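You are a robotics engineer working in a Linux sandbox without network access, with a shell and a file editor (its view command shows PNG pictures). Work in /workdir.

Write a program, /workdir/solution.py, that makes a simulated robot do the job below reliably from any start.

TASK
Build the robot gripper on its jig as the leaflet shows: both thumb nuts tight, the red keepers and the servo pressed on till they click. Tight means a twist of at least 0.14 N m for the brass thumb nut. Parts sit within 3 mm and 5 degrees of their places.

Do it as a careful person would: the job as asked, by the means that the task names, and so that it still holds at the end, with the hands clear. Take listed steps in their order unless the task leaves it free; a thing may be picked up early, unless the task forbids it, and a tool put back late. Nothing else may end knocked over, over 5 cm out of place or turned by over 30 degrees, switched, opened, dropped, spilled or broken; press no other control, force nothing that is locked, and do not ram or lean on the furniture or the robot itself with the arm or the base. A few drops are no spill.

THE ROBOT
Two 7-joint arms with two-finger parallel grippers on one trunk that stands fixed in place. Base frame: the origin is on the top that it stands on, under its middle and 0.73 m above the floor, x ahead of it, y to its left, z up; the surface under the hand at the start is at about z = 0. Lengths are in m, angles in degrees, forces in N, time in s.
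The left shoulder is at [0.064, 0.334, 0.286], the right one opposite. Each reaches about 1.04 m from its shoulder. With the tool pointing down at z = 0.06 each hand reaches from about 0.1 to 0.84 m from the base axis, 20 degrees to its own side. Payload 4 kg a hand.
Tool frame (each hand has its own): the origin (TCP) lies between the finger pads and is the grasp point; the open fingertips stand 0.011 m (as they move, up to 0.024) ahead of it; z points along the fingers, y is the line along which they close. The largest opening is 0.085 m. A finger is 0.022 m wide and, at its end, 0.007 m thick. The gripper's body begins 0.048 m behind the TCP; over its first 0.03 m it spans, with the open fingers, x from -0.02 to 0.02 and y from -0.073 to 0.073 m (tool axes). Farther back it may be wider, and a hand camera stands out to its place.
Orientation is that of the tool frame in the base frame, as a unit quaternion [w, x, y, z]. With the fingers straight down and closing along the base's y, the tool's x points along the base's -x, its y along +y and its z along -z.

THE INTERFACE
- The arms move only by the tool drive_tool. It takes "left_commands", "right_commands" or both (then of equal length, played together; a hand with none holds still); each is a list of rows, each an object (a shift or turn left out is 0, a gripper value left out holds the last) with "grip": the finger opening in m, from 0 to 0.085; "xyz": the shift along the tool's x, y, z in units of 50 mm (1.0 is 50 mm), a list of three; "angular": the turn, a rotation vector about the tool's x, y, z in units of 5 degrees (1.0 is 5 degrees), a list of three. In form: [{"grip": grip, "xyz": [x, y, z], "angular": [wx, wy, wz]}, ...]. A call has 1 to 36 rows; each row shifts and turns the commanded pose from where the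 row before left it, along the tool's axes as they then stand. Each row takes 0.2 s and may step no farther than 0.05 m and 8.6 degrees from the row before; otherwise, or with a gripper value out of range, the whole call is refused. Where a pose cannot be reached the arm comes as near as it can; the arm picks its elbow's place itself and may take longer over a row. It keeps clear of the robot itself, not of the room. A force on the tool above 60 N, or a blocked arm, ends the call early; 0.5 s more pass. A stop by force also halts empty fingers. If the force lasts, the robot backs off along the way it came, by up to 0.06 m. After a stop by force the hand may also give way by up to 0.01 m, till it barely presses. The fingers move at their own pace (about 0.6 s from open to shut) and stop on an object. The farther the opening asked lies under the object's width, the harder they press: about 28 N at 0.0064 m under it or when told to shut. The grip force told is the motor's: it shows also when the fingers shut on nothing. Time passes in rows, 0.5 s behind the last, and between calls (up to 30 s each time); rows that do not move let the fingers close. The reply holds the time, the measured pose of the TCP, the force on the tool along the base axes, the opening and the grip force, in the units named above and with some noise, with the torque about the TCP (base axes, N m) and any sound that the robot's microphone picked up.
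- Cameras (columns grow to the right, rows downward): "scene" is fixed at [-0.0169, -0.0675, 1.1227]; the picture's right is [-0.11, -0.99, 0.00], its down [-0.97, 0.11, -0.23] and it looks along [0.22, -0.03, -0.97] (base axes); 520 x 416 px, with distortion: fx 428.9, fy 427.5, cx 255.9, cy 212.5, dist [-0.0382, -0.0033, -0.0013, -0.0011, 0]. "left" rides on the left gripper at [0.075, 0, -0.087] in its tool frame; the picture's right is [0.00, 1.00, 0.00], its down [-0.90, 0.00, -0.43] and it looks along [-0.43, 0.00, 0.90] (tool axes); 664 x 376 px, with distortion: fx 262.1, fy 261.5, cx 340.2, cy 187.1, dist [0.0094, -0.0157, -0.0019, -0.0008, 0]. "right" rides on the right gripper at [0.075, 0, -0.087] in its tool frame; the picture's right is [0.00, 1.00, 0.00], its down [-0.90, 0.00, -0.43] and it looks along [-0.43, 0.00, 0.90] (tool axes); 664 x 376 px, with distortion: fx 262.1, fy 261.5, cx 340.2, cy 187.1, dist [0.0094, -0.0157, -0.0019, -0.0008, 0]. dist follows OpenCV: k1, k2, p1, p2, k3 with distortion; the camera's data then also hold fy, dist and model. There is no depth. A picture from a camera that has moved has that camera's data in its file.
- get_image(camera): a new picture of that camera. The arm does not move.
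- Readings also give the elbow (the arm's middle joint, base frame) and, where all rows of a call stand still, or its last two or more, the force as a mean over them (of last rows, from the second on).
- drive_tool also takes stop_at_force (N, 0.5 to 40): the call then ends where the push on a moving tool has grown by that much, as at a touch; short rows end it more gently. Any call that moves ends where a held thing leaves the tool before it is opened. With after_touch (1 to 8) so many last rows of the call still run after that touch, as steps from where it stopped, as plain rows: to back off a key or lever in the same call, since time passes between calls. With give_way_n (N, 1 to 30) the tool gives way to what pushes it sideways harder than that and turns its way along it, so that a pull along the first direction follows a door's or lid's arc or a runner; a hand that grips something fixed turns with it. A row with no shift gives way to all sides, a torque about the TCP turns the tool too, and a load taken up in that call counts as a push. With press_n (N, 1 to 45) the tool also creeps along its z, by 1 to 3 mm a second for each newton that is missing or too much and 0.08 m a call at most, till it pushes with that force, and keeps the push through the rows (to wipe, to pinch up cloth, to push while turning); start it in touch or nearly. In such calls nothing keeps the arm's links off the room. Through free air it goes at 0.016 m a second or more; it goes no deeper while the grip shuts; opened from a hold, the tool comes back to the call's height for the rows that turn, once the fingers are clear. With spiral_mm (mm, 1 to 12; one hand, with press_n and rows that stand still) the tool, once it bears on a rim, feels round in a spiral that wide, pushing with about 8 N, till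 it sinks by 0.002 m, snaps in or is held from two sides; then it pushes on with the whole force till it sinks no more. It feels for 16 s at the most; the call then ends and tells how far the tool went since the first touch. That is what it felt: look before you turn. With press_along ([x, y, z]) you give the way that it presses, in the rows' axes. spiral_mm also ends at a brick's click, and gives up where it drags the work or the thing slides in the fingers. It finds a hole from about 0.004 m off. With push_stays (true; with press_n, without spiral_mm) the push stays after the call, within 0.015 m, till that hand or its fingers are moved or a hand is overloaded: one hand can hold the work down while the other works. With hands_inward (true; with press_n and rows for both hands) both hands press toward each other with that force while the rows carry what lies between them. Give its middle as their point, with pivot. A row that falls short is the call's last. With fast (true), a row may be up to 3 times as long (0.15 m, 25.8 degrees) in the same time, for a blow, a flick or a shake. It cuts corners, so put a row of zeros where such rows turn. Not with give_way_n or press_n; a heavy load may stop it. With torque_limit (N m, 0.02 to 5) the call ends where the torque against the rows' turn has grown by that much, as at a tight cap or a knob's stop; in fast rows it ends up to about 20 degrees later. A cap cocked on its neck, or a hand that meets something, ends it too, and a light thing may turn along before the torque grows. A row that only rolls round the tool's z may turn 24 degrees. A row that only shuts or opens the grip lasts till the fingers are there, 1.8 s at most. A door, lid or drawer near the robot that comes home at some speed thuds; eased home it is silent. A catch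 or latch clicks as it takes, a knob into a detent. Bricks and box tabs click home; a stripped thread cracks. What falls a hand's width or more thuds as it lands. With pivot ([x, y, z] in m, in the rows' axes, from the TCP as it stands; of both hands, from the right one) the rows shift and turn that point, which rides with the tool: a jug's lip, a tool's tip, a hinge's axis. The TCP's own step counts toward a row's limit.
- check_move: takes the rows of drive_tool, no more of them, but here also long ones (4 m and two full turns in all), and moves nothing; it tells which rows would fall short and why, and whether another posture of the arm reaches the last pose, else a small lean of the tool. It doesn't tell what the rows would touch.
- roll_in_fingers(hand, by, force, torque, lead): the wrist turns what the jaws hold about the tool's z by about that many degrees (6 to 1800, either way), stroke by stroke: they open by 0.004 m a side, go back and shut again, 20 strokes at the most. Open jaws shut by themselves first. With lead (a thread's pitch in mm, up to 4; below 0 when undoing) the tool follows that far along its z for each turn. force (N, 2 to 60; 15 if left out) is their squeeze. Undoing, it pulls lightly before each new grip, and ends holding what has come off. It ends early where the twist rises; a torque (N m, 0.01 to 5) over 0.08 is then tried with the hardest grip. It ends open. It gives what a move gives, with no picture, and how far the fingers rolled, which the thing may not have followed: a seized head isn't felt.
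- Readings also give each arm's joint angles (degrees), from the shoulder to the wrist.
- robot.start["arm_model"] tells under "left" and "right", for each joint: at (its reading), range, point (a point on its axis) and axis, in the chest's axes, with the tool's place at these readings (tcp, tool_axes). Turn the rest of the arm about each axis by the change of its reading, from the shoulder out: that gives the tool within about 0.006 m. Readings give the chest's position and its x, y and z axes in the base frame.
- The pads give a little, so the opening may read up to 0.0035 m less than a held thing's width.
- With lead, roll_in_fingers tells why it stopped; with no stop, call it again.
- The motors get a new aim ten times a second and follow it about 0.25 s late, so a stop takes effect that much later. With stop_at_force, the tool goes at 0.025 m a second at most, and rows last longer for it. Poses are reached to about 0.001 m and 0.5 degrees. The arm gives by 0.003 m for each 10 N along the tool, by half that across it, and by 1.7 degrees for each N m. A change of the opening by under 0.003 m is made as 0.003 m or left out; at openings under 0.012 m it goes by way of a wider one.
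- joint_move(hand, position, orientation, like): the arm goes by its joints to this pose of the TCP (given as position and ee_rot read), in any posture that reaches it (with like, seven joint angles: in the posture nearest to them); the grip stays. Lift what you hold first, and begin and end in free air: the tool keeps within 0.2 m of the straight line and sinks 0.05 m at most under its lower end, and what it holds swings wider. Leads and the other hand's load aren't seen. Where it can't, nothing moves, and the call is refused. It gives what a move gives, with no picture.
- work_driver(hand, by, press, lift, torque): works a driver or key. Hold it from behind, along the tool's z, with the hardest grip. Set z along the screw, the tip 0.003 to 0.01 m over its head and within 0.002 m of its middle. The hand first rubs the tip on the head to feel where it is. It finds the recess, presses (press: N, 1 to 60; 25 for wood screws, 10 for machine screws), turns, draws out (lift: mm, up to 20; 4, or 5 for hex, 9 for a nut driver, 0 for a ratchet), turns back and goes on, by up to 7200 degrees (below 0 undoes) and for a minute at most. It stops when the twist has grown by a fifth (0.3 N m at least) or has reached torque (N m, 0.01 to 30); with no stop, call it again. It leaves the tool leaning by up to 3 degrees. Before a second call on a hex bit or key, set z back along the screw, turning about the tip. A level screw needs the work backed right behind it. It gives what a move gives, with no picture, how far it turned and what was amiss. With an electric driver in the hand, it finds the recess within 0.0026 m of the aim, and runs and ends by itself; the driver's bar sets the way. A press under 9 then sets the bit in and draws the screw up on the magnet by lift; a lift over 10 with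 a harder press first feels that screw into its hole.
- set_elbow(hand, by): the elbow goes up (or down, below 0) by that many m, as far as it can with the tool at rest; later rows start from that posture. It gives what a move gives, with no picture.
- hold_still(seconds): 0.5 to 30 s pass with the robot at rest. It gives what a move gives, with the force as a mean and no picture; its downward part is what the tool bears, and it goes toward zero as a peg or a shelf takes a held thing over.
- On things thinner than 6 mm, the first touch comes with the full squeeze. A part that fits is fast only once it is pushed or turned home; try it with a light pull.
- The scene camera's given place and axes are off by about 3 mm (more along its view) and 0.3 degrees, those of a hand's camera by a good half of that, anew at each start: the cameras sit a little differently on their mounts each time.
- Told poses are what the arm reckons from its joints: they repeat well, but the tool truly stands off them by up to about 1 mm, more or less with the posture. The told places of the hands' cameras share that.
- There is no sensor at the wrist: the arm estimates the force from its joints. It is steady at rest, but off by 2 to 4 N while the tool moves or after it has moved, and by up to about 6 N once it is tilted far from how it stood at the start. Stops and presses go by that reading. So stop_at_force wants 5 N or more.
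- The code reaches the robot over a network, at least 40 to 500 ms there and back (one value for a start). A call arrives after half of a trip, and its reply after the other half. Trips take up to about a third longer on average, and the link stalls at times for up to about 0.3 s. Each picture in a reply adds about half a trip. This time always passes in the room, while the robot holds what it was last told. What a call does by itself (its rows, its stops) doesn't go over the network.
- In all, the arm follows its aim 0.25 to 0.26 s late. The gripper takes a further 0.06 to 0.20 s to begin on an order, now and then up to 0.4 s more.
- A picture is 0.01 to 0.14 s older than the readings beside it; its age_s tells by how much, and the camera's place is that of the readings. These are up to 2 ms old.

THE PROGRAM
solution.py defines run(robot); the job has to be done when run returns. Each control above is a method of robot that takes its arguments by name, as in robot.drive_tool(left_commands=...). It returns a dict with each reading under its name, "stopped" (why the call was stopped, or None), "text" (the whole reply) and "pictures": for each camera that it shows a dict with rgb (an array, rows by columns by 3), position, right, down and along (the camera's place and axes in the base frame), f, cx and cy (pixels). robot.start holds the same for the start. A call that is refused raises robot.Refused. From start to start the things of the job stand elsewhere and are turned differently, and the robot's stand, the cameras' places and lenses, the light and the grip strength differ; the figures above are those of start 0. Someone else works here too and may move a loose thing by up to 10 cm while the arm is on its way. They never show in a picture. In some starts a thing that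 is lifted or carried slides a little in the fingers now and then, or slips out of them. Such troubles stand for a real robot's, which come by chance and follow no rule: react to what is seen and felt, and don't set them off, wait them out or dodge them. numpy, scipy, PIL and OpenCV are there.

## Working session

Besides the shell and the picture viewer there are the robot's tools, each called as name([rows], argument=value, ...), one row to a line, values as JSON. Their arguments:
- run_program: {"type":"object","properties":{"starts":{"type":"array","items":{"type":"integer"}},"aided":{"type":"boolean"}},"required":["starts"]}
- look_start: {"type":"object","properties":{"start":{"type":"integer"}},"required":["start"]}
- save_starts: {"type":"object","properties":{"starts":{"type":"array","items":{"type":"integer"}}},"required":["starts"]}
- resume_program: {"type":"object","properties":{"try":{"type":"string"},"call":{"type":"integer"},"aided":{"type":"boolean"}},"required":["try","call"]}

Start 0 reads:
clock: 0.0
left_position: [0.3756, -0.0185, 0.3465]
left_ee_rot: [0.0, 0.0, 1.0, 0.0]
left_force: [0.0, 0.0, 0.0]
left_moment: [0.0, 0.0, 0.0]
left_opening: 0.0851
left_gripper_force: 0.0
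left_joint angles: [46.8, 21.9, -1.4, 71.9, 0.5, 86.2, 131.9]
left_elbow: [0.1708, 0.2202, 0.6761]
right_position: [0.4122, -0.5212, 0.3041]
right_ee_rot: [-0.001, -0.001, 1.0, -0.001]
right_force: [0.0, 0.0, 0.0]
right_moment: [0.0, 0.0, 0.0]
right_opening: 0.0851
right_gripper_force: 0.1
right_joint angles: [1.9, 14.9, 39.7, 92.7, -9.7, 75.9, -140.8]
right_elbow: [0.1718, -0.333, 0.6909]
chest position: [0.0001, -0.0, 0.2858]
chest axes: [[1.0, 0.0, 0.0], [0.0, 1.0, 0.0], [0.0, 0.0, 1.0]]
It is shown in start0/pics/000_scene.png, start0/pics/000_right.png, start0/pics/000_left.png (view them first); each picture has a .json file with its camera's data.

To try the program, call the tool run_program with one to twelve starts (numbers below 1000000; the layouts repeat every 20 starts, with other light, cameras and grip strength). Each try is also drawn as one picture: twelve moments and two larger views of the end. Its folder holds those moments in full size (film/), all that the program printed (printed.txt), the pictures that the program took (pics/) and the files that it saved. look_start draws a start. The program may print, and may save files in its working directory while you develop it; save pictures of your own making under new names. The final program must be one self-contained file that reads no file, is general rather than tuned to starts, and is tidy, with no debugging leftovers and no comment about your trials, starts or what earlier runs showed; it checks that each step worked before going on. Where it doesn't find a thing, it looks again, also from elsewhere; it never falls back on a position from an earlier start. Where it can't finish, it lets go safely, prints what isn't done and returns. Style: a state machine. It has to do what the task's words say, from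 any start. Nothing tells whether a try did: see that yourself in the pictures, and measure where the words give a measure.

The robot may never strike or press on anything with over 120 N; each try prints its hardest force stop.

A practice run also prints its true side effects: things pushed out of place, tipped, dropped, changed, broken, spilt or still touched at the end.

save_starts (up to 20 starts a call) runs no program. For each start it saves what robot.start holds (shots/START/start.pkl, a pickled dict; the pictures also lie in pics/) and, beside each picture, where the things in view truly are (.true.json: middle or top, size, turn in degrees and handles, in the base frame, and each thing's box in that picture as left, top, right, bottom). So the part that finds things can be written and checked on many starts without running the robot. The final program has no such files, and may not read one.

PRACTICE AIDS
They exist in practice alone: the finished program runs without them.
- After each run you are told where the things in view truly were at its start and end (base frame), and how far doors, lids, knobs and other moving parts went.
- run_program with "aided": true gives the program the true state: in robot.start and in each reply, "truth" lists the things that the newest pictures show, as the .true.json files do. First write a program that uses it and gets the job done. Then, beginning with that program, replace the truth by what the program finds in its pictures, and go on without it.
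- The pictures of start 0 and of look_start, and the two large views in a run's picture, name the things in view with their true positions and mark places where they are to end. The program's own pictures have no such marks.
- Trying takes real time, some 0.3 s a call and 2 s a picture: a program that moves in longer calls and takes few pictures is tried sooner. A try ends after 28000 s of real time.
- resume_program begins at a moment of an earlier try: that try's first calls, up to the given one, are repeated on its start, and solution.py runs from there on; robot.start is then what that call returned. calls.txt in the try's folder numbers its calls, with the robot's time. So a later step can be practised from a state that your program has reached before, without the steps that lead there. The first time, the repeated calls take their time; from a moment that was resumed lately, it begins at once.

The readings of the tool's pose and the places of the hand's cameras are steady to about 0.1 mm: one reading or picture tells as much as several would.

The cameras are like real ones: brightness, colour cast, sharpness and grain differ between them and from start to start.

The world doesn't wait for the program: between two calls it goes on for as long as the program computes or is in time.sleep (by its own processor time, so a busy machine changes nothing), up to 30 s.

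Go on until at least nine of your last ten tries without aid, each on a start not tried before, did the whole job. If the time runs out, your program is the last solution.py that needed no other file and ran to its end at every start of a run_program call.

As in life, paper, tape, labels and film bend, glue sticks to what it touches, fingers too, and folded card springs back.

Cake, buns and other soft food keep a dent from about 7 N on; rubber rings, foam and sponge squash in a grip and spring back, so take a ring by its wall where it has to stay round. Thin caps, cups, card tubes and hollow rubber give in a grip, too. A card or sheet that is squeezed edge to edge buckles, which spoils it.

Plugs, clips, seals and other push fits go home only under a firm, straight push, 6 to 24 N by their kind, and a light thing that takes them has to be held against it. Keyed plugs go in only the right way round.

```bash
cd /workdir; ls -laR . | head -60; cat start0/pics/*.json; nproc; free -g; python3 -V
```

```text
.:
total 16
drwxr-xr-x  4 agent agent 4096 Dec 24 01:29 .
drwxr-xr-x 22 root  root  4096 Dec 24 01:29 ..
drwxr-xr-x  2 agent agent 4096 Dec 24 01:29 pics
drwxr-xr-x  3 agent agent 4096 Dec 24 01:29 start0

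./pics:
total 8
drwxr-xr-x 2 agent agent 4096 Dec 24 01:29 .
drwxr-xr-x 4 agent agent 4096 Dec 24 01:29 ..

./start0:
total 12
drwxr-xr-x 3 agent agent 4096 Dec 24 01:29 .
drwxr-xr-x 4 agent agent 4096 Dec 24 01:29 ..
drwxr-xr-x 2 agent agent 4096 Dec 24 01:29 pics

./start0/pics:
total 1000
drwxr-xr-x 2 agent agent   4096 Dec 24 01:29 .
drwxr-xr-x 3 agent agent   4096 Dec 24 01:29 ..
-rw-r--r-- 1 agent agent    273 Jan  1  1970 000_left.json
-rw-r--r-- 1 agent agent 381245 Jan  1  1970 000_left.png
-rw-r--r-- 1 agent agent    277 Jan  1  1970 000_right.json
-rw-r--r-- 1 agent agent 314824 Jan  1  1970 000_right.png
-rw-r--r-- 1 agent agent    280 Jan  1  1970 000_scene.json
-rw-r--r-- 1 agent agent 300233 Jan  1  1970 000_scene.png
{"position": [0.301, -0.0185, 0.4343], "right": [0.0001, 1.0, -0.0011], "down": [0.903, 0.0004, 0.4297], "along": [0.4297, -0.001, -0.903], "f": 262.1, "cx": 340.2, "cy": 187.1, "fy": 261.5, "dist": [0.0094, -0.0157, -0.0019, -0.0008, 0], "model": "radial", "age_s": 0.083}{"position": [0.3372, -0.5218, 0.3918], "right": [-0.0012, 1.0, -0.0024], "down": [0.9035, 0.0022, 0.4286], "along": [0.4286, -0.0017, -0.9035], "f": 262.1, "cx": 340.2, "cy": 187.1, "fy": 261.5, "dist": [0.0094, -0.0157, -0.0019, -0.0008, 0], "model": "radial", "age_s": 0.08}{"position": [-0.0169, -0.0675, 1.1227], "right": [-0.112, -0.9937, 0.0], "down": [-0.968, 0.1091, -0.2259], "along": [0.2245, -0.0253, -0.9741], "f": 428.9, "cx": 255.9, "cy": 212.5, "fy": 427.5, "dist": [-0.0382, -0.0033, -0.0013, -0.0011, 0], "model": "radial", "age_s": 0.094}2
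               total        used        free      shared  buff/cache   available
Mem:               3           0           3           0           0           3
Swap:              0           0           0
Python 3.13.15
```

View /workdir/start0/pics/000_scene.png

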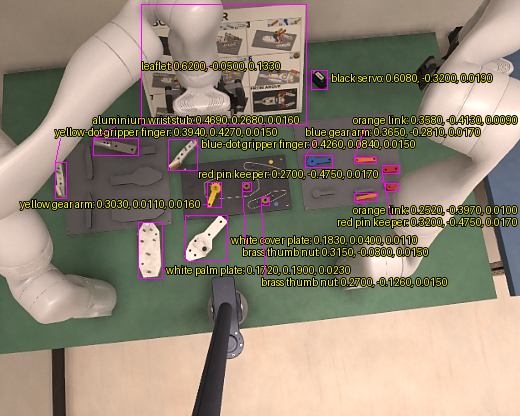

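View /workdir/start0/pics/000_right.png

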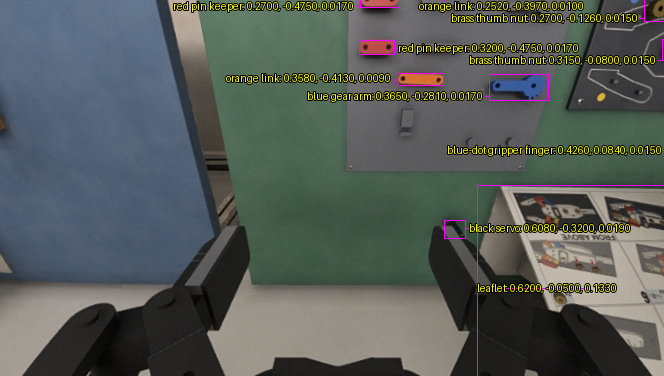

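View /workdir/start0/pics/000_left.png

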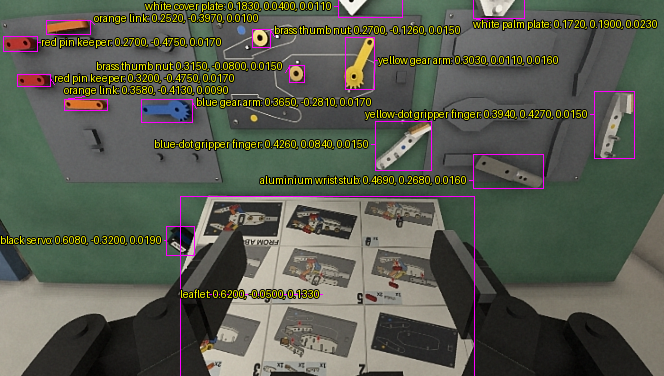

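save_starts(starts=[0,1,2,3,4,5,6,7,8,9,10,11,12,13,14,15,16,17,18,19])

```text
shots/0: start.pkl, pics/000_scene.true.json, pics/000_right.true.json, pics/000_left.true.json
shots/1: start.pkl, pics/000_scene.true.json, pics/000_right.true.json, pics/000_left.true.json
shots/2: start.pkl, pics/000_scene.true.json, pics/000_right.true.json, pics/000_left.true.json
shots/3: start.pkl, pics/000_scene.true.json, pics/000_right.true.json, pics/000_left.true.json
shots/4: start.pkl, pics/000_scene.true.json, pics/000_right.true.json, pics/000_left.true.json
shots/5: start.pkl, pics/000_scene.true.json, pics/000_right.true.json, pics/000_left.true.json
shots/6: start.pkl, pics/000_scene.true.json, pics/000_right.true.json, pics/000_left.true.json
shots/7: start.pkl, pics/000_scene.true.json, pics/000_right.true.json, pics/000_left.true.json
shots/8: start.pkl, pics/000_scene.true.json, pics/000_right.true.json, pics/000_left.true.json
shots/9: start.pkl, pics/000_scene.true.json, pics/000_right.true.json, pics/000_left.true.json
shots/10: start.pkl, pics/000_scene.true.json, pics/000_right.true.json, pics/000_left.true.json
shots/11: start.pkl, pics/000_scene.true.json, pics/000_right.true.json, pics/000_left.true.json
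shots/12: start.pkl, pics/000_scene.true.json, pics/000_right.true.json, pics/000_left.true.json
shots/13: start.pkl, pics/000_scene.true.json, pics/000_right.true.json, pics/000_left.true.json
shots/14: start.pkl, pics/000_scene.true.json, pics/000_right.true.json, pics/000_left.true.json
shots/15: start.pkl, pics/000_scene.true.json, pics/000_right.true.json, pics/000_left.true.json
shots/16: start.pkl, pics/000_scene.true.json, pics/000_right.true.json, pics/000_left.true.json
shots/17: start.pkl, pics/000_scene.true.json, pics/000_right.true.json, pics/000_left.true.json
shots/18: start.pkl, pics/000_scene.true.json, pics/000_right.true.json, pics/000_left.true.json
shots/19: start.pkl, pics/000_scene.true.json, pics/000_right.true.json, pics/000_left.true.json
```

look_start(start=1)

```text
clock: 0.0
left_position: [0.3759, 0.02, 0.2542]
left_ee_rot: [0.0, 0.002, 1.0, 0.002]
left_force: [0.0, 0.0, 0.0]
left_moment: [0.0, 0.0, 0.0]
left_opening: 0.0853
left_gripper_force: 0.1
left_joint angles: [41.2, 21.2, -4.5, 90.4, 1.9, 68.6, 134.1]
left_elbow: [0.178, 0.234, 0.678]
right_position: [0.4622, -0.5119, 0.2793]
right_ee_rot: [0.0, 0.0, 1.0, -0.001]
right_force: [0.0, 0.0, 0.0]
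right_moment: [0.0, 0.0, 0.0]
right_opening: 0.0853
right_gripper_force: 0.1
right_joint angles: [2.8, 21.9, 39.5, 88.7, -14.2, 74.4, -141.6]
right_elbow: [0.221, -0.3291, 0.6752]
chest position: [0.0001, -0.0001, 0.2858]
chest axes: [[1.0, 0.0, 0.0], [0.0, 1.0, 0.0], [0.0, 0.0, 1.0]]
pictures: runs/002_start1/pics/000_scene.png, runs/002_start1/pics/000_right.png, runs/002_start1/pics/000_left.png
```

```bash
cd /workdir; ls -R shots/0 runs; cat shots/0/pics/000_scene.true.json; echo; python3 -c "
import pickle
d=pickle.load(open('shots/0/start.pkl','rb'))
for k,v in d.items():
    if k=='pictures':
        for c,p in v.items(): print(c,{a:(b if a!='rgb' else b.shape) for a,b in p.items()})
    else: print(k,v)
"; pip list 2>/dev/null; which gcc g++ cc
```

```text
runs:
002_start1

runs/002_start1:
pics

runs/002_start1/pics:
000_left.json
000_left.png
000_right.json
000_right.png
000_scene.json
000_scene.png

shots/0:
pics
start.pkl

shots/0/pics:
000_left.json
000_left.png
000_left.true.json
000_right.json
000_right.png
000_right.true.json
000_scene.json
000_scene.png
000_scene.true.json
{"time_s": 0.0, "things": [{"name": "white palm plate", "centre": [0.172, 0.19, 0.023], "size": [0.056, 0.144, 0.042], "yaw": -91.0, "tilt": 2, "foot_top_z": [0.0, 0.046], "box": [138, 222, 162, 278]}, {"name": "yellow-dot gripper finger", "centre": [0.394, 0.427, 0.015], "size": [0.026, 0.106, 0.029], "yaw": 100.0, "tilt": 0, "foot_top_z": [0.0, 0.029], "box": [55, 162, 66, 198]}, {"name": "yellow gear arm", "centre": [0.303, 0.011, 0.016], "size": [0.064, 0.047, 0.016], "yaw": 9.0, "tilt": 0, "foot_top_z": [0.008, 0.024], "box": [207, 182, 221, 207]}, {"name": "orange link", "centre": [0.252, -0.397, 0.01], "size": [0.06, 0.012, 0.009], "yaw": -85.0, "tilt": 90, "foot_top_z": [0.004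, 0.016], "box": [354, 193, 377, 201]}, {"name": "blue-dot gripper finger", "centre": [0.426, 0.084, 0.015], "size": [0.026, 0.106, 0.029], "yaw": 41.0, "tilt": 0, "foot_top_z": [0.0, 0.029], "box": [168, 139, 197, 170]}, {"name": "blue gear arm", "centre": [0.365, -0.281, 0.017], "size": [0.063, 0.049, 0.009], "yaw": -125.0, "tilt": 0, "foot_top_z": [0.012, 0.021], "box": [305, 155, 332, 167]}, {"name": "orange link", "centre": [0.358, -0.413, 0.009], "size": [0.06, 0.012, 0.009], "yaw": -92.0, "tilt": 0, "foot_top_z": [0.004, 0.013], "box": [354, 157, 376, 163]}, {"name": "aluminium wrist stub", "centre": [0.469, 0.268, 0.016], "size": [0.024, 0.122, 0.022], "yaw": 160.0, "tilt": 1, "foot_top_z": [0.004, 0.028], "box": [93, 138, 138, 155]}, {"name": "white cover plate", "centre": [0.183, 0.04, 0.011], "size": [0.054, 0.144, 0.016], "yaw": 43.0, "tilt": 5, "foot_top_z": [-0.002, 0.025], "box": [185, 215, 227, 261]}, {"name": "red pin keeper", "centre": [0.27, -0.475, 0.017], "size": [0.015, 0.044, 0.009], "yaw": 0.0, "tilt": 0, "foot_top_z": [0.012, 0.021], "box": [385, 183, 398, 191]}, {"name": "red pin keeper", "centre": [0.32, -0.475, 0.017], "size": [0.015, 0.044, 0.009], "yaw": 0.0, "tilt": 0, "foot_top_z": [0.012, 0.021], "box": [382, 165, 399, 173]}, {"name": "brass thumb nut", "centre": [0.315, -0.08, 0.015], "size": [0.021, 0.02, 0.014], "yaw": 93.0, "tilt": 0, "foot_top_z": [0.008, 0.022], "box": [242, 182, 251, 191]}, {"name": "brass thumb nut", "centre": [0.27, -0.126, 0.015], "size": [0.021, 0.02, 0.014], "yaw": 65.0, "tilt": 0, "foot_top_z": [0.008, 0.022], "box": [261, 197, 269, 205]}, {"name": "black servo", "centre": [0.608, -0.32, 0.019], "size": [0.053, 0.02, 0.039], "yaw": 33.0, "tilt": 7, "foot_top_z": [-0.004, 0.041], "box": [311, 70, 327, 89]}, {"name":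 "leaflet", "centre": [0.62, -0.05, 0.133], "size": [0.42, 0.193, 0.265], "yaw": -91.0, "tilt": 0, "foot_top_z": [0.0, 0.265], "box": [141, 4, 306, 124]}]}
stopped None
text clock: 0.0
left_position: [0.3756, -0.0185, 0.3465]
left_ee_rot: [0.0, 0.0, 1.0, 0.0]
left_force: [0.0, 0.0, 0.0]
left_moment: [0.0, 0.0, 0.0]
left_opening: 0.0851
left_gripper_force: 0.0
left_joint angles: [46.8, 21.9, -1.4, 71.9, 0.5, 86.2, 131.9]
left_elbow: [0.1708, 0.2202, 0.6761]
right_position: [0.4122, -0.5212, 0.3041]
right_ee_rot: [-0.001, -0.001, 1.0, -0.001]
right_force: [0.0, 0.0, 0.0]
right_moment: [0.0, 0.0, 0.0]
right_opening: 0.0851
right_gripper_force: 0.1
right_joint angles: [1.9, 14.9, 39.7, 92.7, -9.7, 75.9, -140.8]
right_elbow: [0.1718, -0.333, 0.6909]
chest position: [0.0001, -0.0, 0.2858]
chest axes: [[1.0, 0.0, 0.0], [0.0, 1.0, 0.0], [0.0, 0.0, 1.0]]
clock 0.0
left_position [0.3756, -0.0185, 0.3465]
left_ee_rot [0.0, 0.0, 1.0, 0.0]
left_force [0.0, 0.0, 0.0]
left_moment [0.0, 0.0, 0.0]
left_opening 0.0851
left_gripper_force 0.0
left_joint angles [46.8, 21.9, -1.4, 71.9, 0.5, 86.2, 131.9]
left_elbow [0.1708, 0.2202, 0.6761]
right_position [0.4122, -0.5212, 0.3041]
right_ee_rot [-0.001, -0.001, 1.0, -0.001]
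right_force [0.0, 0.0, 0.0]
right_moment [0.0, 0.0, 0.0]
right_opening 0.0851
right_gripper_force 0.1
right_joint angles [1.9, 14.9, 39.7, 92.7, -9.7, 75.9, -140.8]
right_elbow [0.1718, -0.333, 0.6909]
chest position [0.0001, -0.0, 0.2858]
chest axes [[1.0, 0.0, 0.0], [0.0, 1.0, 0.0], [0.0, 0.0, 1.0]]
scene {'position': array([-0.0169, -0.0675,  1.1227]), 'right': array([-0.112 , -0.9937,  0.    ]), 'down': array([-0.968 ,  0.1091, -0.2259]), 'along': array([ 0.2245, -0.0253, -0.9741]), 'f': 428.9, 'cx': 255.9, 'cy': 212.5, 'fy': 427.5, 'dist': array([-0.0382, -0.0033, -0.0013, -0.0011,  0.    ]), 'model': 'radial', 'age_s': 0.094, 'rgb': (416, 520, 3)}
right {'position': array([ 0.3372, -0.5218,  0.3918]), 'right': array([-0.0012,  1.    , -0.0024]), 'down': array([0.9035, 0.0022, 0.4286]), 'along': array([ 0.4286, -0.0017, -0.9035]), 'f': 262.1, 'cx': 340.2, 'cy': 187.1, 'fy': 261.5, 'dist': array([ 0.0094, -0.0157, -0.0019, -0.0008,  0.    ]), 'model': 'radial', 'age_s': 0.08, 'rgb': (376, 664, 3)}
left {'position': array([ 0.301 , -0.0185,  0.4343]), 'right': array([ 1.0e-04,  1.0e+00, -1.1e-03]), 'down': array([9.030e-01, 4.000e-04, 4.297e-01]), 'along': array([ 0.4297, -0.001 , -0.903 ]), 'f': 262.1, 'cx': 340.2, 'cy': 187.1, 'fy': 261.5, 'dist': array([ 0.0094, -0.0157, -0.0019, -0.0008,  0.    ]), 'model': 'radial', 'age_s': 0.083, 'rgb': (376, 664, 3)}
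arm_model {'left': {'at': [46.79, 21.88, -1.39, 71.87, 0.52, 86.24, 131.9], 'range': [[-175.0, 175.0], [-126.0, 126.0], [-175.0, 175.0], [2.0, 145.0], [-175.0, 175.0], [-117.0, 117.0], [-175.0, 175.0]], 'point': [[0.06, 0.33, -0.1283], [0.0639, 0.3337, 0.0], [0.1222, 0.2809, 0.1953], [0.1712, 0.2195, 0.3906], [0.3053, 0.0604, 0.377], [0.3758, -0.0184, 0.3701], [0.3757, -0.0185, 0.2026]], 'axis': [[0.0, 0.0, -1.0], [0.7288, 0.6847, 0.0], [0.2551, -0.2716, 0.928], [0.744, 0.6681, -0.009], [0.6663, -0.7428, -0.0652], [0.7444, 0.6677, 0.0], [0.0002, -0.0003, -1.0]], 'slides': [False, False, False, False, False, False, False], 'tcp': [0.3757, -0.0186, 0.0606], 'tool_axes': [[-1.0, 0.0002, -0.0002], [0.0002, 1.0, -0.0003], [0.0002, -0.0003, -1.0]]}, 'right': {'at': [1.91, 14.91, 39.68, 92.74, -9.65, 75.87, -140.75], 'range': [[-175.0, 175.0], [-126.0, 126.0], [-175.0, 175.0], [2.0, 145.0], [-175.0, 175.0], [-117.0, 117.0], [-175.0, 175.0]], 'point': [[0.06, -0.33, -0.1283], [0.0602, -0.3354, 0.0], [0.1145, -0.3399, 0.2033], [0.1724, -0.3331, 0.4056], [0.3328, -0.4558, 0.3537], [0.4125, -0.5207, 0.3278], [0.4124, -0.5208, 0.1604]], 'axis': [[0.0, 0.0, 1.0], [-0.0334, 0.9994, 0.0], [-0.2572, -0.0086, -0.9663], [0.591, 0.7897, -0.1643], [-0.7514, 0.6131, 0.2439], [0.6319, 0.7751, -0.0017], [0.001, 0.0014, 1.0]], 'slides': [False, False, False, False, False, False, False], 'tcp': [0.4123, -0.521, 0.0183], 'tool_axes': [[-1.0, -0.001, 0.001], [-0.001, 1.0, -0.0014], [-0.001, -0.0014, -1.0]]}}which: no gcc in (/usr/local/sbin:/usr/local/bin:/usr/sbin:/usr/bin:/sbin:/bin)
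which: no g++ in (/usr/local/sbin:/usr/local/bin:/usr/sbin:/usr/bin:/sbin:/bin)
which: no cc in (/usr/local/sbin:/usr/local/bin:/usr/sbin:/usr/bin:/sbin:/bin)
```

View /workdir/runs/002_start1/pics/000_scene.png

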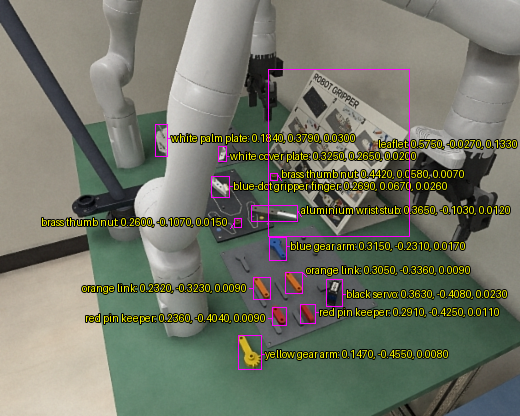

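View /workdir/runs/002_start1/pics/000_left.png

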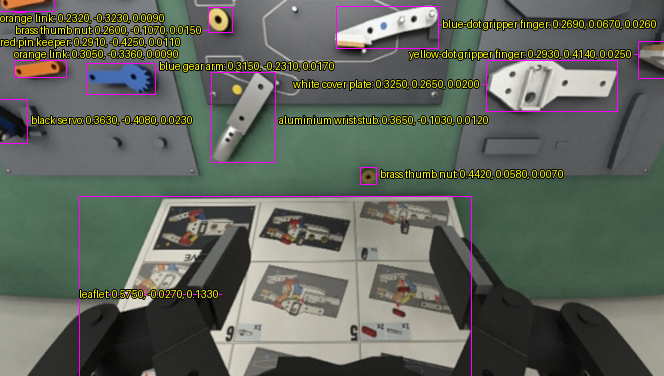

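View /workdir/view/m_scene0.png

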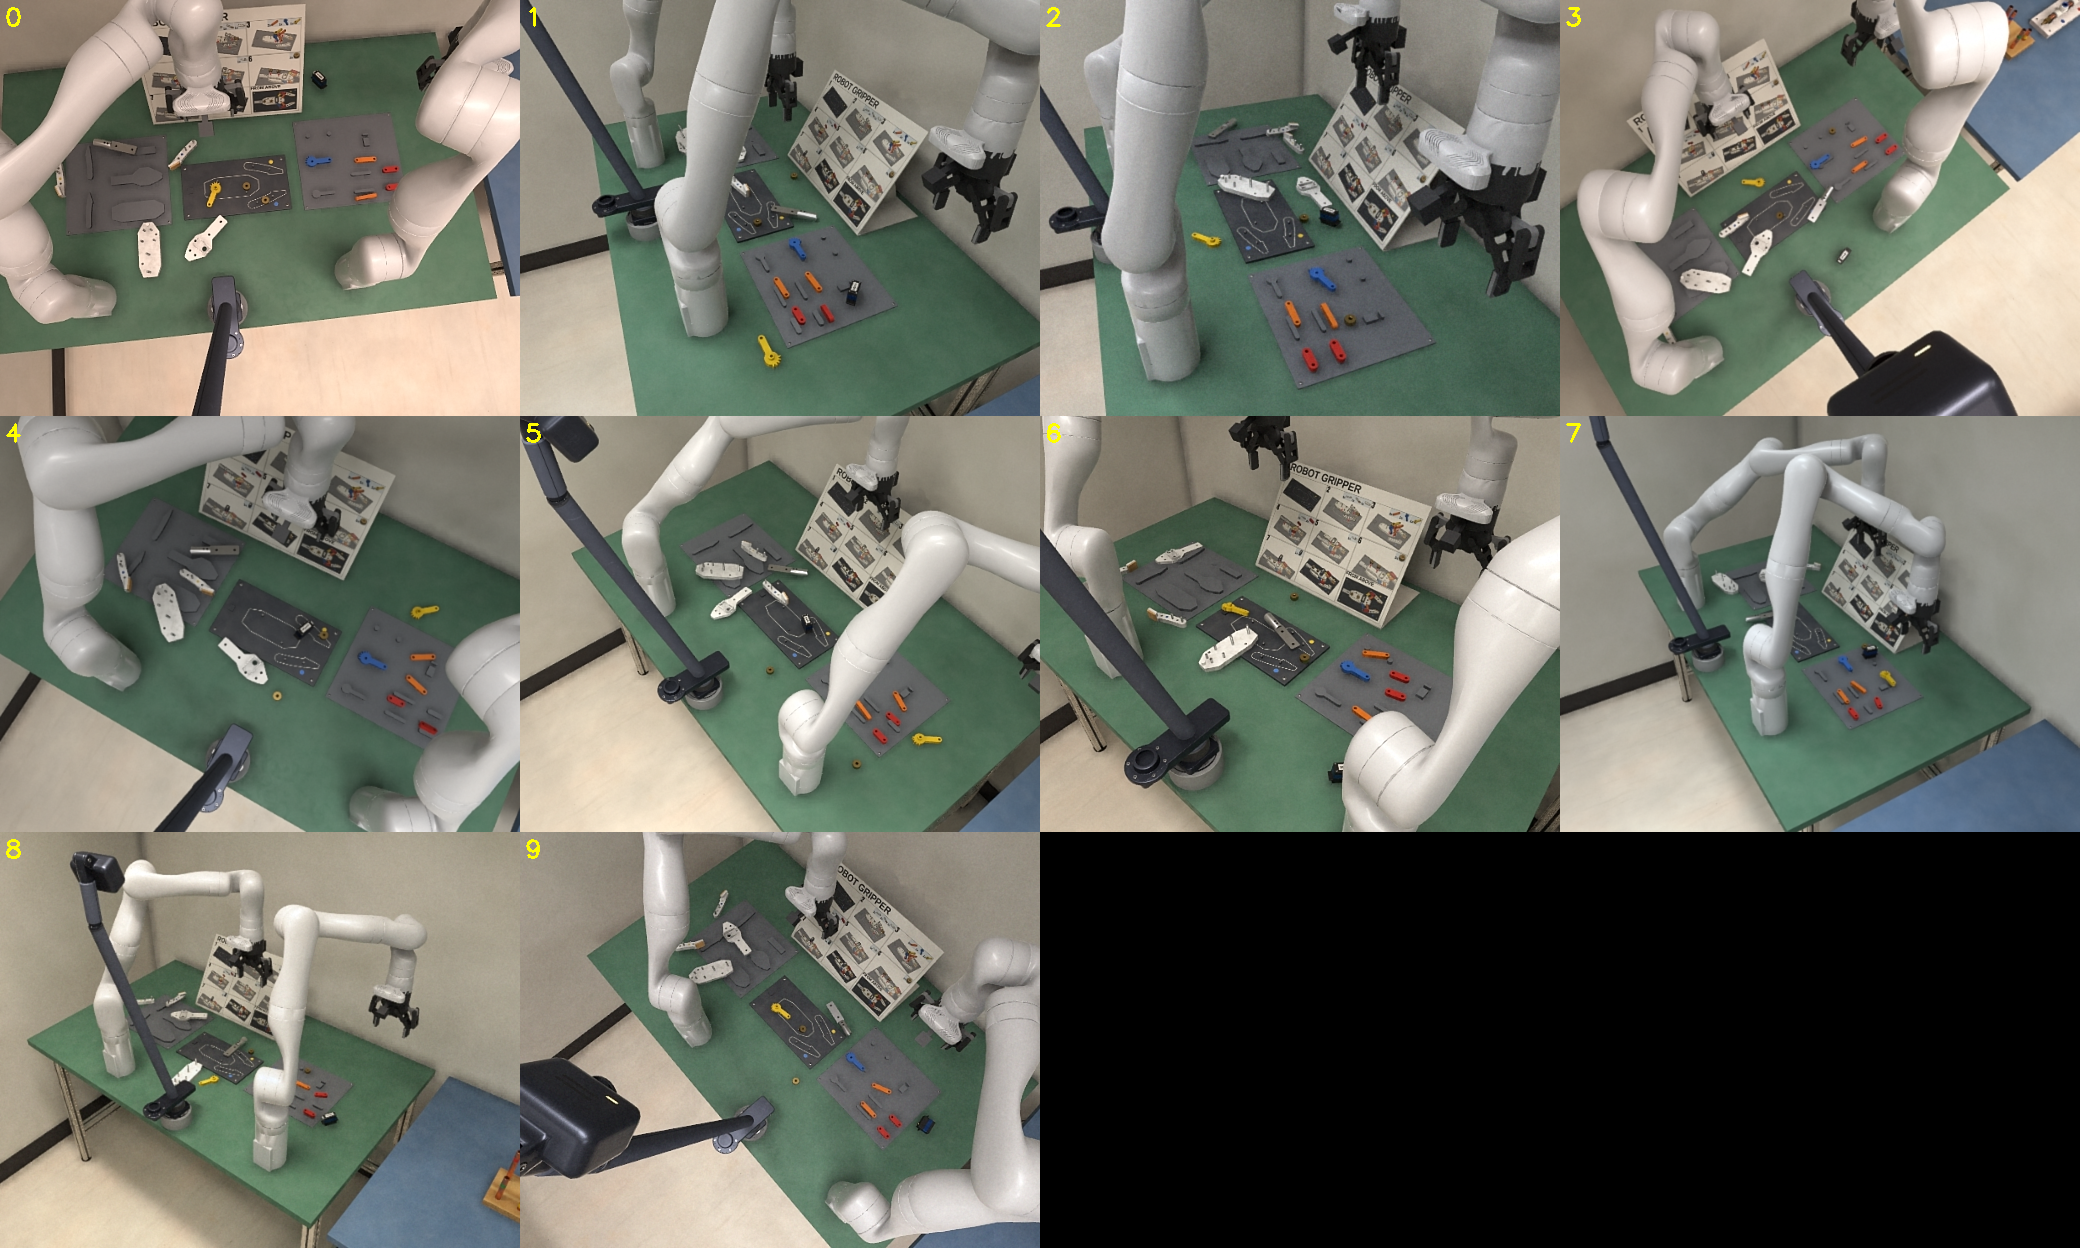

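```bash
cd /workdir; cat > dev/tr.py <<'E'
import json,collections
al=collections.defaultdict(list)
for s in range(20):
    seen={}
    for c in ['scene','left','right']:
        for t in json.load(open(f'shots/{s}/pics/000_{c}.true.json'))['things']:
            seen[(t['name'],tuple(t.get('centre',t.get('top',[]))))]=t
    for k,t in seen.items(): al[k[0]].append((s,t))
for n,l in al.items():
    print(n,l[0][1]['size'], set(k for s,t in l for k in t))
    print('  '+' | '.join(f"{s}:{int(t['centre'][0]*1000)},{int(t['centre'][1]*1000)},{int(t['centre'][2]*1000)} y{t['yaw']:.0f} t{t['tilt']}" for s,t in l))
E
python3 dev/tr.py
```

```text
white palm plate [0.056, 0.144, 0.042] {'size', 'name', 'tilt', 'yaw', 'foot_top_z', 'centre'}
  0:172,190,23 y-91 t2 | 1:184,379,30 y174 t18 | 2:318,110,34 y46 t5 | 3:225,219,33 y-45 t0 | 4:232,302,30 y-45 t8 | 5:269,324,33 y47 t0 | 6:232,167,28 y84 t6 | 7:208,378,23 y-171 t4 | 8:168,118,21 y98 t0 | 9:219,460,29 y65 t7 | 10:247,468,33 y78 t0 | 11:399,233,29 y89 t6 | 13:353,344,32 y3 t5 | 14:311,159,33 y-94 t0 | 15:278,393,33 y-95 t0 | 16:331,369,33 y-162 t0 | 17:381,236,33 y-85 t0 | 18:227,254,30 y-104 t7 | 19:308,362,33 y0 t0
yellow-dot gripper finger [0.026, 0.106, 0.029] {'size', 'name', 'tilt', 'yaw', 'box', 'foot_top_z', 'centre'}
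  0:394,427,15 y100 t0 | 1:293,414,25 y174 t7 | 2:520,303,15 y12 t0 | 3:166,385,17 y-91 t3 | 4:335,282,19 y176 t0 | 5:405,329,23 y12 t18 | 6:246,630,15 y-96 t0 | 7:446,392,27 y-15 t0 | 8:390,591,17 y48 t4 | 9:226,587,20 y-123 t9 | 10:260,326,14 y10 t87 | 11:305,572,18 y-167 t4 | 13:356,644,15 y120 t0 | 14:549,227,15 y-11 t0 | 15:316,123,23 y-127 t0 | 16:403,536,17 y-151 t3 | 17:522,229,15 y-15 t0 | 18:280,443,16 y64 t6 | 19:367,518,24 y2 t7
yellow gear arm [0.064, 0.047, 0.016] {'size', 'name', 'tilt', 'yaw', 'box', 'foot_top_z', 'centre'}
  0:303,11,16 y9 t0 | 1:147,-455,8 y-53 t0 | 2:183,-42,8 y-13 t0 | 3:396,-64,8 y-95 t0 | 4:544,-252,8 y165 t0 | 5:360,-450,8 y174 t0 | 6:341,258,19 y140 t18 | 7:443,-353,17 y117 t12 | 8:197,38,8 y8 t0 | 9:300,206,16 y134 t0 | 10:340,-190,16 y-54 t26 | 11:338,133,16 y-138 t0 | 12:266,64,16 y20 t0 | 13:471,-47,12 y39 t0 | 14:208,-285,8 y137 t0 | 15:236,-94,14 y-169 t10 | 16:532,-222,8 y-42 t0 | 17:199,-504,8 y-87 t0 | 18:198,85,8 y-41 t0 | 19:258,32,16 y-127 t0
orange link [0.06, 0.012, 0.009] {'size', 'name', 'tilt', 'yaw', 'box', 'foot_top_z', 'centre'}
  0:252,-397,10 y-85 t90 | 0:358,-413,9 y-92 t0 | 1:232,-323,9 y-87 t0 | 1:305,-336,9 y-86 t0 | 2:282,-315,9 y-92 t0 | 2:341,-344,10 y-91 t90 | 3:305,-412,9 y-96 t0 | 3:237,-359,9 y-92 t0 | 4:363,-308,9 y-106 t0 | 4:432,-294,9 y-60 t0 | 5:382,-333,9 y-108 t0 | 5:290,-295,10 y-98 t90 | 6:283,-169,9 y-95 t0 | 6:441,-90,9 y-59 t0 | 7:283,-350,9 y-93 t0 | 7:343,-339,10 y-78 t90 | 8:259,-186,9 y-93 t0 | 8:373,-227,9 y-87 t0 | 9:361,-181,9 y-66 t0 | 9:286,-199,9 y-91 t0 | 10:240,-204,10 y-86 t90 | 10:282,-193,9 y-91 t0 | 11:377,-253,9 y-119 t0 | 11:320,-245,17 y-90 t0 | 12:261,-309,9 y-99 t0 | 12:370,-327,9 y-97 t0 | 13:258,-202,9 y-90 t0 | 13:378,-209,9 y-98 t0 | 14:285,-371,9 y-89 t0 | 14:358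,-412,9 y-98 t0 | 15:283,-253,9 y-90 t0 | 15:379,-242,9 y-119 t0 | 16:258,-279,9 y-89 t0 | 16:404,-266,9 y-95 t0 | 17:251,-389,10 y-97 t90 | 17:304,-403,9 y-90 t0 | 18:285,-399,9 y-85 t0 | 18:305,-299,9 y-93 t0 | 19:231,-254,12 y-90 t43 | 19:282,-224,11 y-88 t28
blue-dot gripper finger [0.026, 0.106, 0.029] {'size', 'name', 'tilt', 'yaw', 'box', 'foot_top_z', 'centre'}
  0:426,84,15 y41 t0 | 1:269,67,26 y-170 t3 | 2:515,387,21 y-86 t25 | 3:315,61,23 y178 t0 | 4:271,453,27 y131 t0 | 5:354,152,23 y179 t0 | 6:210,364,15 y16 t0 | 7:545,337,15 y-141 t0 | 8:480,480,23 y-94 t20 | 9:412,649,15 y-65 t0 | 10:483,490,17 y97 t3 | 11:469,431,19 y58 t0 | 12:376,30,23 y120 t0 | 13:459,472,22 y-37 t14 | 14:470,232,20 y19 t3 | 15:398,476,25 y-73 t15 | 16:437,229,19 y-77 t0 | 18:531,346,15 y-36 t0 | 19:462,477,15 y178 t0
blue gear arm [0.063, 0.049, 0.009] {'size', 'name', 'tilt', 'yaw', 'box', 'foot_top_z', 'centre'}
  0:365,-281,17 y-125 t0 | 1:315,-231,17 y-125 t0 | 2:365,-256,17 y-109 t0 | 3:323,-269,17 y-125 t0 | 4:361,-190,17 y-122 t0 | 5:361,-183,17 y-129 t0 | 6:363,-87,17 y-124 t0 | 7:361,-235,17 y-127 t0 | 8:365,-132,17 y-125 t0 | 9:358,-69,17 y-123 t0 | 10:310,-73,17 y-129 t0 | 11:365,-132,17 y-125 t0 | 12:365,-232,17 y-125 t0 | 13:366,-90,17 y-121 t0 | 14:368,-287,17 y-142 t0 | 15:362,-130,17 y-139 t0 | 16:358,-173,17 y-121 t0 | 17:365,-282,17 y-125 t0 | 18:370,-272,17 y-125 t0 | 19:313,-131,17 y-129 t0
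aluminium wrist stub [0.024, 0.122, 0.022] {'size', 'name', 'tilt', 'yaw', 'box', 'foot_top_z', 'centre'}
  0:469,268,16 y160 t1 | 1:365,-103,12 y52 t2 | 2:349,467,11 y130 t2 | 3:211,-188,14 y22 t4 | 4:431,284,16 y-152 t3 | 5:439,204,11 y40 t2 | 6:351,114,18 y165 t5 | 7:244,114,13 y-105 t2 | 8:389,82,13 y94 t0 | 9:422,65,10 y-13 t12 | 10:283,159,18 y109 t5 | 11:154,281,10 y-163 t12 | 12:436,504,10 y-113 t12 | 13:227,58,11 y-6 t34 | 14:463,-21,10 y143 t12 | 15:410,266,10 y-94 t11 | 16:208,-86,10 y-23 t12 | 17:223,79,16 y73 t16 | 18:408,-2,11 y3 t34 | 19:400,369,17 y180 t0
white cover plate [0.054, 0.144, 0.016] {'size', 'name', 'tilt', 'yaw', 'box', 'foot_top_z', 'centre'}
  0:183,40,11 y43 t5 | 1:325,265,20 y180 t0 | 2:474,53,8 y5 t0 | 3:208,51,16 y-153 t0 | 4:218,80,13 y165 t8 | 5:227,201,14 y96 t10 | 6:417,577,12 y80 t0 | 7:359,313,20 y-8 t0 | 8:428,355,20 y35 t0 | 9:361,502,20 y-6 t0 | 10:207,250,17 y96 t5 | 11:481,100,8 y2 t0 | 12:454,349,15 y70 t8 | 13:388,175,16 y-24 t0 | 14:196,23,12 y-36 t5 | 15:237,484,17 y92 t13 | 16:340,127,16 y95 t0 | 17:384,91,18 y-6 t3 | 18:381,236,20 y166 t0 | 19:362,149,14 y-107 t6
red pin keeper [0.015, 0.044, 0.009] {'size', 'name', 'tilt', 'yaw', 'box', 'foot_top_z', 'centre'}
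  0:270,-475,17 y0 t0 | 0:320,-475,17 y0 t0 | 1:236,-404,9 y2 t0 | 1:291,-425,11 y-90 t90 | 2:270,-425,17 y0 t0 | 2:320,-425,17 y0 t0 | 3:220,-475,17 y0 t0 | 3:270,-475,17 y0 t0 | 4:304,-281,9 y1 t0 | 4:282,-372,12 y0 t39 | 5:270,-375,17 y0 t0 | 5:333,-359,9 y3 t0 | 6:370,-185,9 y13 t0 | 6:418,-166,9 y11 t0 | 7:270,-425,17 y0 t0 | 7:359,-420,9 y-17 t0 | 8:270,-325,17 y0 t0 | 8:372,-304,9 y32 t0 | 9:270,-275,17 y0 t0 | 9:320,-275,17 y0 t0 | 10:220,-275,17 y0 t0 | 10:270,-275,17 y0 t0 | 11:270,-325,17 y0 t0 | 11:320,-325,17 y0 t0 | 12:320,-350,17 y-3 t0 | 12:360,-406,9 y-9 t0 | 13:270,-275,17 y0 t0 | 13:320,-275,17 y0 t0 | 14:270,-475,17 y0 t0 | 14:320,-475,17 y0 t0 | 15:270,-325,17 y0 t0 | 15:352,-320,9 y-3 t0 | 16:270,-375,17 y0 t0 | 16:358,-354,9 y4 t0 | 17:270,-475,17 y0 t0 | 17:352,-453,9 y22 t0 | 18:270,-475,17 y0 t0 | 18:320,-475,17 y0 t0 | 19:220,-325,17 y0 t0 | 19:325,-237,9 y-14 t0
brass thumb nut [0.021, 0.02, 0.014] {'size', 'name', 'tilt', 'yaw', 'box', 'foot_top_z', 'centre'}
  0:315,-80,15 y93 t0 | 0:270,-126,15 y65 t0 | 1:260,-107,15 y-62 t0 | 1:442,58,7 y138 t0 | 2:371,-369,11 y-32 t0 | 2:411,-48,7 y54 t0 | 3:386,-366,11 y36 t0 | 3:255,-68,17 y43 t20 | 4:181,-29,7 y-10 t0 | 4:364,-59,15 y19 t0 | 5:176,-53,7 y-26 t0 | 5:178,-392,7 y-165 t0 | 6:322,18,15 y-83 t0 | 6:481,187,7 y71 t0 | 7:462,-194,11 y9 t0 | 8:410,24,7 y104 t0 | 8:445,-201,11 y-127 t0 | 9:184,7,7 y-34 t0 | 9:309,115,17 y-10 t21 | 10:480,-139,7 y-121 t0 | 10:212,-320,7 y23 t4 | 11:515,-216,7 y128 t0 | 11:517,-168,7 y60 t0 | 12:536,-283,7 y-143 t0 | 12:372,-69,15 y-18 t0 | 13:192,-57,7 y-142 t0 | 13:199,-307,7 y11 t0 | 14:365,-482,11 y52 t0 | 14:290,-124,15 y-159 t0 | 15:229,-14,7 y136 t0 | 15:426,-252,11 y-78 t0 | 16:484,3,7 y125 t0 | 16:451,-203,11 y89 t0 | 17:182,-112,7 y134 t0 | 17:478,-391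,11 y91 t0 | 18:388,-429,14 y-41 t40 | 18:437,-467,11 y-81 t0 | 19:364,-329,11 y123 t0 | 19:367,-256,11 y59 t0
black servo [0.053, 0.02, 0.039] {'size', 'name', 'tilt', 'yaw', 'box', 'foot_top_z', 'centre'}
  0:608,-320,19 y33 t7 | 1:363,-408,23 y44 t7 | 2:462,-77,19 y121 t7 | 3:44,-146,19 y106 t7 | 4:350,-12,27 y-21 t7 | 5:344,-3,27 y68 t7 | 6:152,-215,19 y-43 t7 | 7:454,-236,23 y-4 t7 | 8:286,-391,19 y144 t7 | 9:381,-342,10 y11 t90 | 11:306,14,27 y36 t7 | 12:449,-435,23 y-76 t7 | 13:515,-143,19 y-171 t7 | 14:389,-144,27 y-104 t7 | 15:179,-352,19 y-81 t7 | 16:226,-196,13 y80 t98 | 18:121,-176,19 y135 t7 | 19:64,-143,19 y-27 t7
leaflet [0.42, 0.193, 0.265] {'size', 'name', 'tilt', 'yaw', 'box', 'foot_top_z', 'centre'}
  0:620,-50,133 y-91 t0 | 1:575,-27,133 y-89 t0 | 2:624,0,133 y-90 t0 | 3:568,-91,133 y-91 t0 | 4:612,173,133 y-89 t0 | 5:619,56,133 y-89 t0 | 6:622,162,133 y-90 t0 | 7:613,-45,133 y-86 t0 | 8:617,199,133 y-90 t0 | 9:609,182,133 y-90 t0 | 10:580,149,133 y-91 t0 | 11:624,100,133 y-90 t0 | 12:625,-14,133 y-91 t0 | 13:618,164,133 y-90 t0 | 14:624,-50,133 y-90 t0 | 15:620,50,133 y-87 t0 | 16:617,116,133 y-91 t0 | 17:619,-80,133 y-93 t0 | 18:611,-31,133 y-91 t0 | 19:567,44,133 y-91 t0
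```

```bash
cd /workdir; cat > dev/xlib.py <<'E'
import numpy as np, pickle, time, cv2
from scipy.spatial.transform import Rotation as Rot
def quatR(q): return Rot.from_quat([q[1],q[2],q[3],q[0]]).as_matrix()
def Rquat(R):
    q=Rot.from_matrix(R).as_quat(); return [float(q[3]),float(q[0]),float(q[1]),float(q[2])]
def Rz(d): return Rot.from_euler('z',d,degrees=True).as_matrix()
def Ry(d): return Rot.from_euler('y',d,degrees=True).as_matrix()
def Rx(d): return Rot.from_euler('x',d,degrees=True).as_matrix()
DOWN=np.diag([-1.,1,-1])
CAMP=np.array([0.075,0,-0.087]); CAMR=np.array([[0,1,0],[-0.9026,0,-0.4305],[-0.4305,0,0.9026]]).T
class X:
    def __init__(s,robot):
        s.r=robot; s.last=robot.start; s.n=0; s.shots=[]
    def pose(s,h): return np.array(s.last[h+'_position']),quatR(s.last[h+'_ee_rot'])
    def rows(s,p0,R0,p,R,step=0.045,ang=8.0,n=None):
        rv=Rot.from_matrix(R0.T@R).as_rotvec()
        n=n or int(max(1,np.ceil(np.linalg.norm(p-p0)/step),np.ceil(np.degrees(np.linalg.norm(rv))/ang)))
        out=[];Rc=R0
        for i in range(n):
            out.append({'xyz':(Rc.T@(p-p0)/n/0.05).tolist(),'angular':(np.degrees(rv)/n/5).tolist()})
            Rc=Rc@Rot.from_rotvec(rv/n).as_matrix()
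        return out
    def drive(s,h,rows,**k):
        for i in range(0,len(rows),36):
            s.last=s.r.drive_tool(**{h+'_commands':rows[i:i+36]},**k)
            if s.last['stopped']: print('STOP',s.last['stopped']); break
        return s.last
    def go(s,h,p,R=None,grip=None,step=0.045,**k):
        p0,R0=s.pose(h); R=R0 if R is None else R
        rows=s.rows(p0,R0,np.array(p,float),R,step)
        if grip is not None: rows[0]['grip']=grip
        s.drive(h,rows,**k)
        p1,R1=s.pose(h)
        e=np.round((p1-p)*1000,1); a=np.degrees(Rot.from_matrix(R1.T@R).magnitude())
        if np.abs(e).max()>2 or a>1: print('go',h,np.round(p,3),'err',e,round(a,2))
        return s.last
    def camgo(s,h,target,R,dist,ray=(0,-0.3,1)):
        ray=np.array(ray,float); ray/=np.linalg.norm(ray)
        c=np.array(target)-R@CAMR@ray*dist
        return s.go(h,c-R@CAMP,R)
    def shot(s,h,name):
        r=s.r.get_image(camera=h)
        d=dict(r['pictures'][h]); d['truth']=r.get('truth'); d['name']=name
        d['read']={k:v for k,v in r.items() if k not in('pictures','truth')}
        d['last']={k:v for k,v in s.last.items() if k not in('pictures','truth')}
        pickle.dump(d,open(f'{name}.pkl','wb'))
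        return d
E
cat dev/xlib.py > solution.py; cat >> solution.py <<'E'
def run(robot):
    import os
    print(os.getcwd(), [m for m in dir(robot) if not m.startswith('_')])
    x=X(robot)
    t=time.time()
    R=Ry(-30)@DOWN
    r=x.camgo('left',[0.61,-0.05,0.14],Ry(-45)@DOWN,0.33)
    print(r['text']); print(r.keys(), r.get('pictures',{}).keys(),time.time()-t)
    d=x.shot('left','all'); print(d['read'],time.time()-t)
    print(d['truth'][:2])
    R=Ry(-40)@DOWN
    for i,(px,pz) in enumerate([(0.655,0.20),(0.605,0.12),(0.555,0.05)]):
        for j,py in enumerate([0.085,-0.05,-0.185]):
            x.camgo('left',[px,py,pz],R,0.19)
            x.shot('left',f'p{i}{j}')
    print(time.time()-t)
E
```

```text
(no output)
```

run_program(starts=[0], aided=true)

```text
start 0: the program ran to its end; ended at 24 s after 20 calls; force stops 0; side effects: none; picture: runs/003_start0/film.png
truly, at the start (base frame, m): white palm plate middle [0.172, 0.19, 0.023], turned -91.0 degrees; yellow-dot gripper finger middle [0.394, 0.427, 0.015], turned 100.0 degrees; yellow gear arm middle [0.303, 0.011, 0.016], turned 9.0 degrees; orange link middle [0.252, -0.397, 0.01], turned -85.0 degrees; blue-dot gripper finger middle [0.426, 0.084, 0.015], turned 41.0 degrees; blue gear arm middle [0.365, -0.281, 0.017], turned -125.0 degrees; orange link middle [0.358, -0.413, 0.009], turned -92.0 degrees; aluminium wrist stub middle [0.469, 0.268, 0.016], turned 160.0 degrees; white cover plate middle [0.183, 0.04, 0.011], turned 43.0 degrees; red pin keeper middle [0.27, -0.475, 0.017], turned 0.0 degrees; red pin keeper middle [0.32, -0.475, 0.017], turned 0.0 degrees; brass thumb nut middle [0.315, -0.08, 0.015], turned 93.0 degrees; brass thumb nut middle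 [0.27, -0.126, 0.015], turned 65.0 degrees; black servo middle [0.608, -0.32, 0.019], turned 33.0 degrees; leaflet middle [0.62, -0.05, 0.133], turned -91.0 degrees
truly, at the end (base frame, m): white palm plate middle [0.172, 0.19, 0.023], turned -91.0 degrees; yellow-dot gripper finger middle [0.394, 0.427, 0.015], turned 100.0 degrees; yellow gear arm middle [0.303, 0.011, 0.016], turned 9.0 degrees; orange link middle [0.252, -0.397, 0.01], turned -85.0 degrees; blue-dot gripper finger middle [0.426, 0.084, 0.015], turned 41.0 degrees; blue gear arm middle [0.365, -0.281, 0.017], turned -125.0 degrees; orange link middle [0.358, -0.413, 0.009], turned -92.0 degrees; aluminium wrist stub middle [0.469, 0.268, 0.016], turned 160.0 degrees; white cover plate middle [0.183, 0.04, 0.011], turned 43.0 degrees; red pin keeper middle [0.27, -0.475, 0.017], turned 0.0 degrees; red pin keeper middle [0.32, -0.475, 0.017], turned 0.0 degrees; brass thumb nut middle [0.315, -0.08, 0.015], turned 93.0 degrees; brass thumb nut middle [0.27, -0.126, 0.015], turned 65.0 degrees; black servo middle [0.608, -0.32, 0.019], turned 33.0 degrees; leaflet middle [0.62, -0.05, 0.133], turned -91.0 degrees
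/workdir/runs/003_start0 ['Refused', 'start']
clock: 1.9
left_position: [0.4585, -0.049, 0.3266]
left_ee_rot: [0.383, 0.0, 0.924, 0.001]
left_force: [-3.9, 1.3, -0.3]
left_moment: [-0.44, -0.58, -0.09]
left_opening: 0.0851
left_gripper_force: 0.2
left_joint angles: [69.6, 19.0, 6.9, 97.1, 49.3, 52.7, 89.4]
left_elbow: [0.113, 0.2031, 0.6841]
right_position: [0.4122, -0.5211, 0.304]
right_ee_rot: [-0.001, -0.001, 1.0, -0.001]
right_force: [-0.2, 0.1, 0.0]
right_moment: [-0.01, -0.02, 0.0]
right_opening: 0.0851
right_gripper_force: 0.1
right_joint angles: [1.9, 14.9, 39.7, 92.7, -9.7, 75.9, -140.7]
right_elbow: [0.1731, -0.333, 0.691]
left joints allow a turn about the tool's z of: [90.0, -320.0]
chest position: [0.0001, -0.0, 0.2858]
chest axes: [[1.0, 0.0, 0.0], [0.0, 1.0, 0.0], [0.0, 0.0, 1.0]]
dict_keys(['stopped', 'text', 'clock', 'left_position', 'left_ee_rot', 'left_force', 'left_moment', 'left_opening', 'left_gripper_force', 'left_joint angles', 'left_elbow', 'right_position', 'right_ee_rot', 'right_force', 'right_moment', 'right_opening', 'right_gripper_force', 'right_joint angles', 'right_elbow', "left joints allow a turn about the tool's z of", 'chest position', 'chest axes', 'truth', 'pictures']) dict_keys([]) 1.3729794025421143
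{'stopped': None, 'text': 'taken', 'taken': ''} 2.5009264945983887
[{'name': 'white palm plate', 'centre': [0.172, 0.19, 0.023], 'size': [0.056, 0.144, 0.042], 'yaw': -91.0, 'tilt': 2, 'foot_top_z': [0.0, 0.046]}, {'name': 'yellow-dot gripper finger', 'centre': [0.394, 0.427, 0.015], 'size': [0.026, 0.106, 0.029], 'yaw': 100.0, 'tilt': 0, 'foot_top_z': [0.0, 0.029]}]
go left [ 0.575 -0.185  0.227] err [0.8 3.1 3. ] 0.42
29.10097861289978
```

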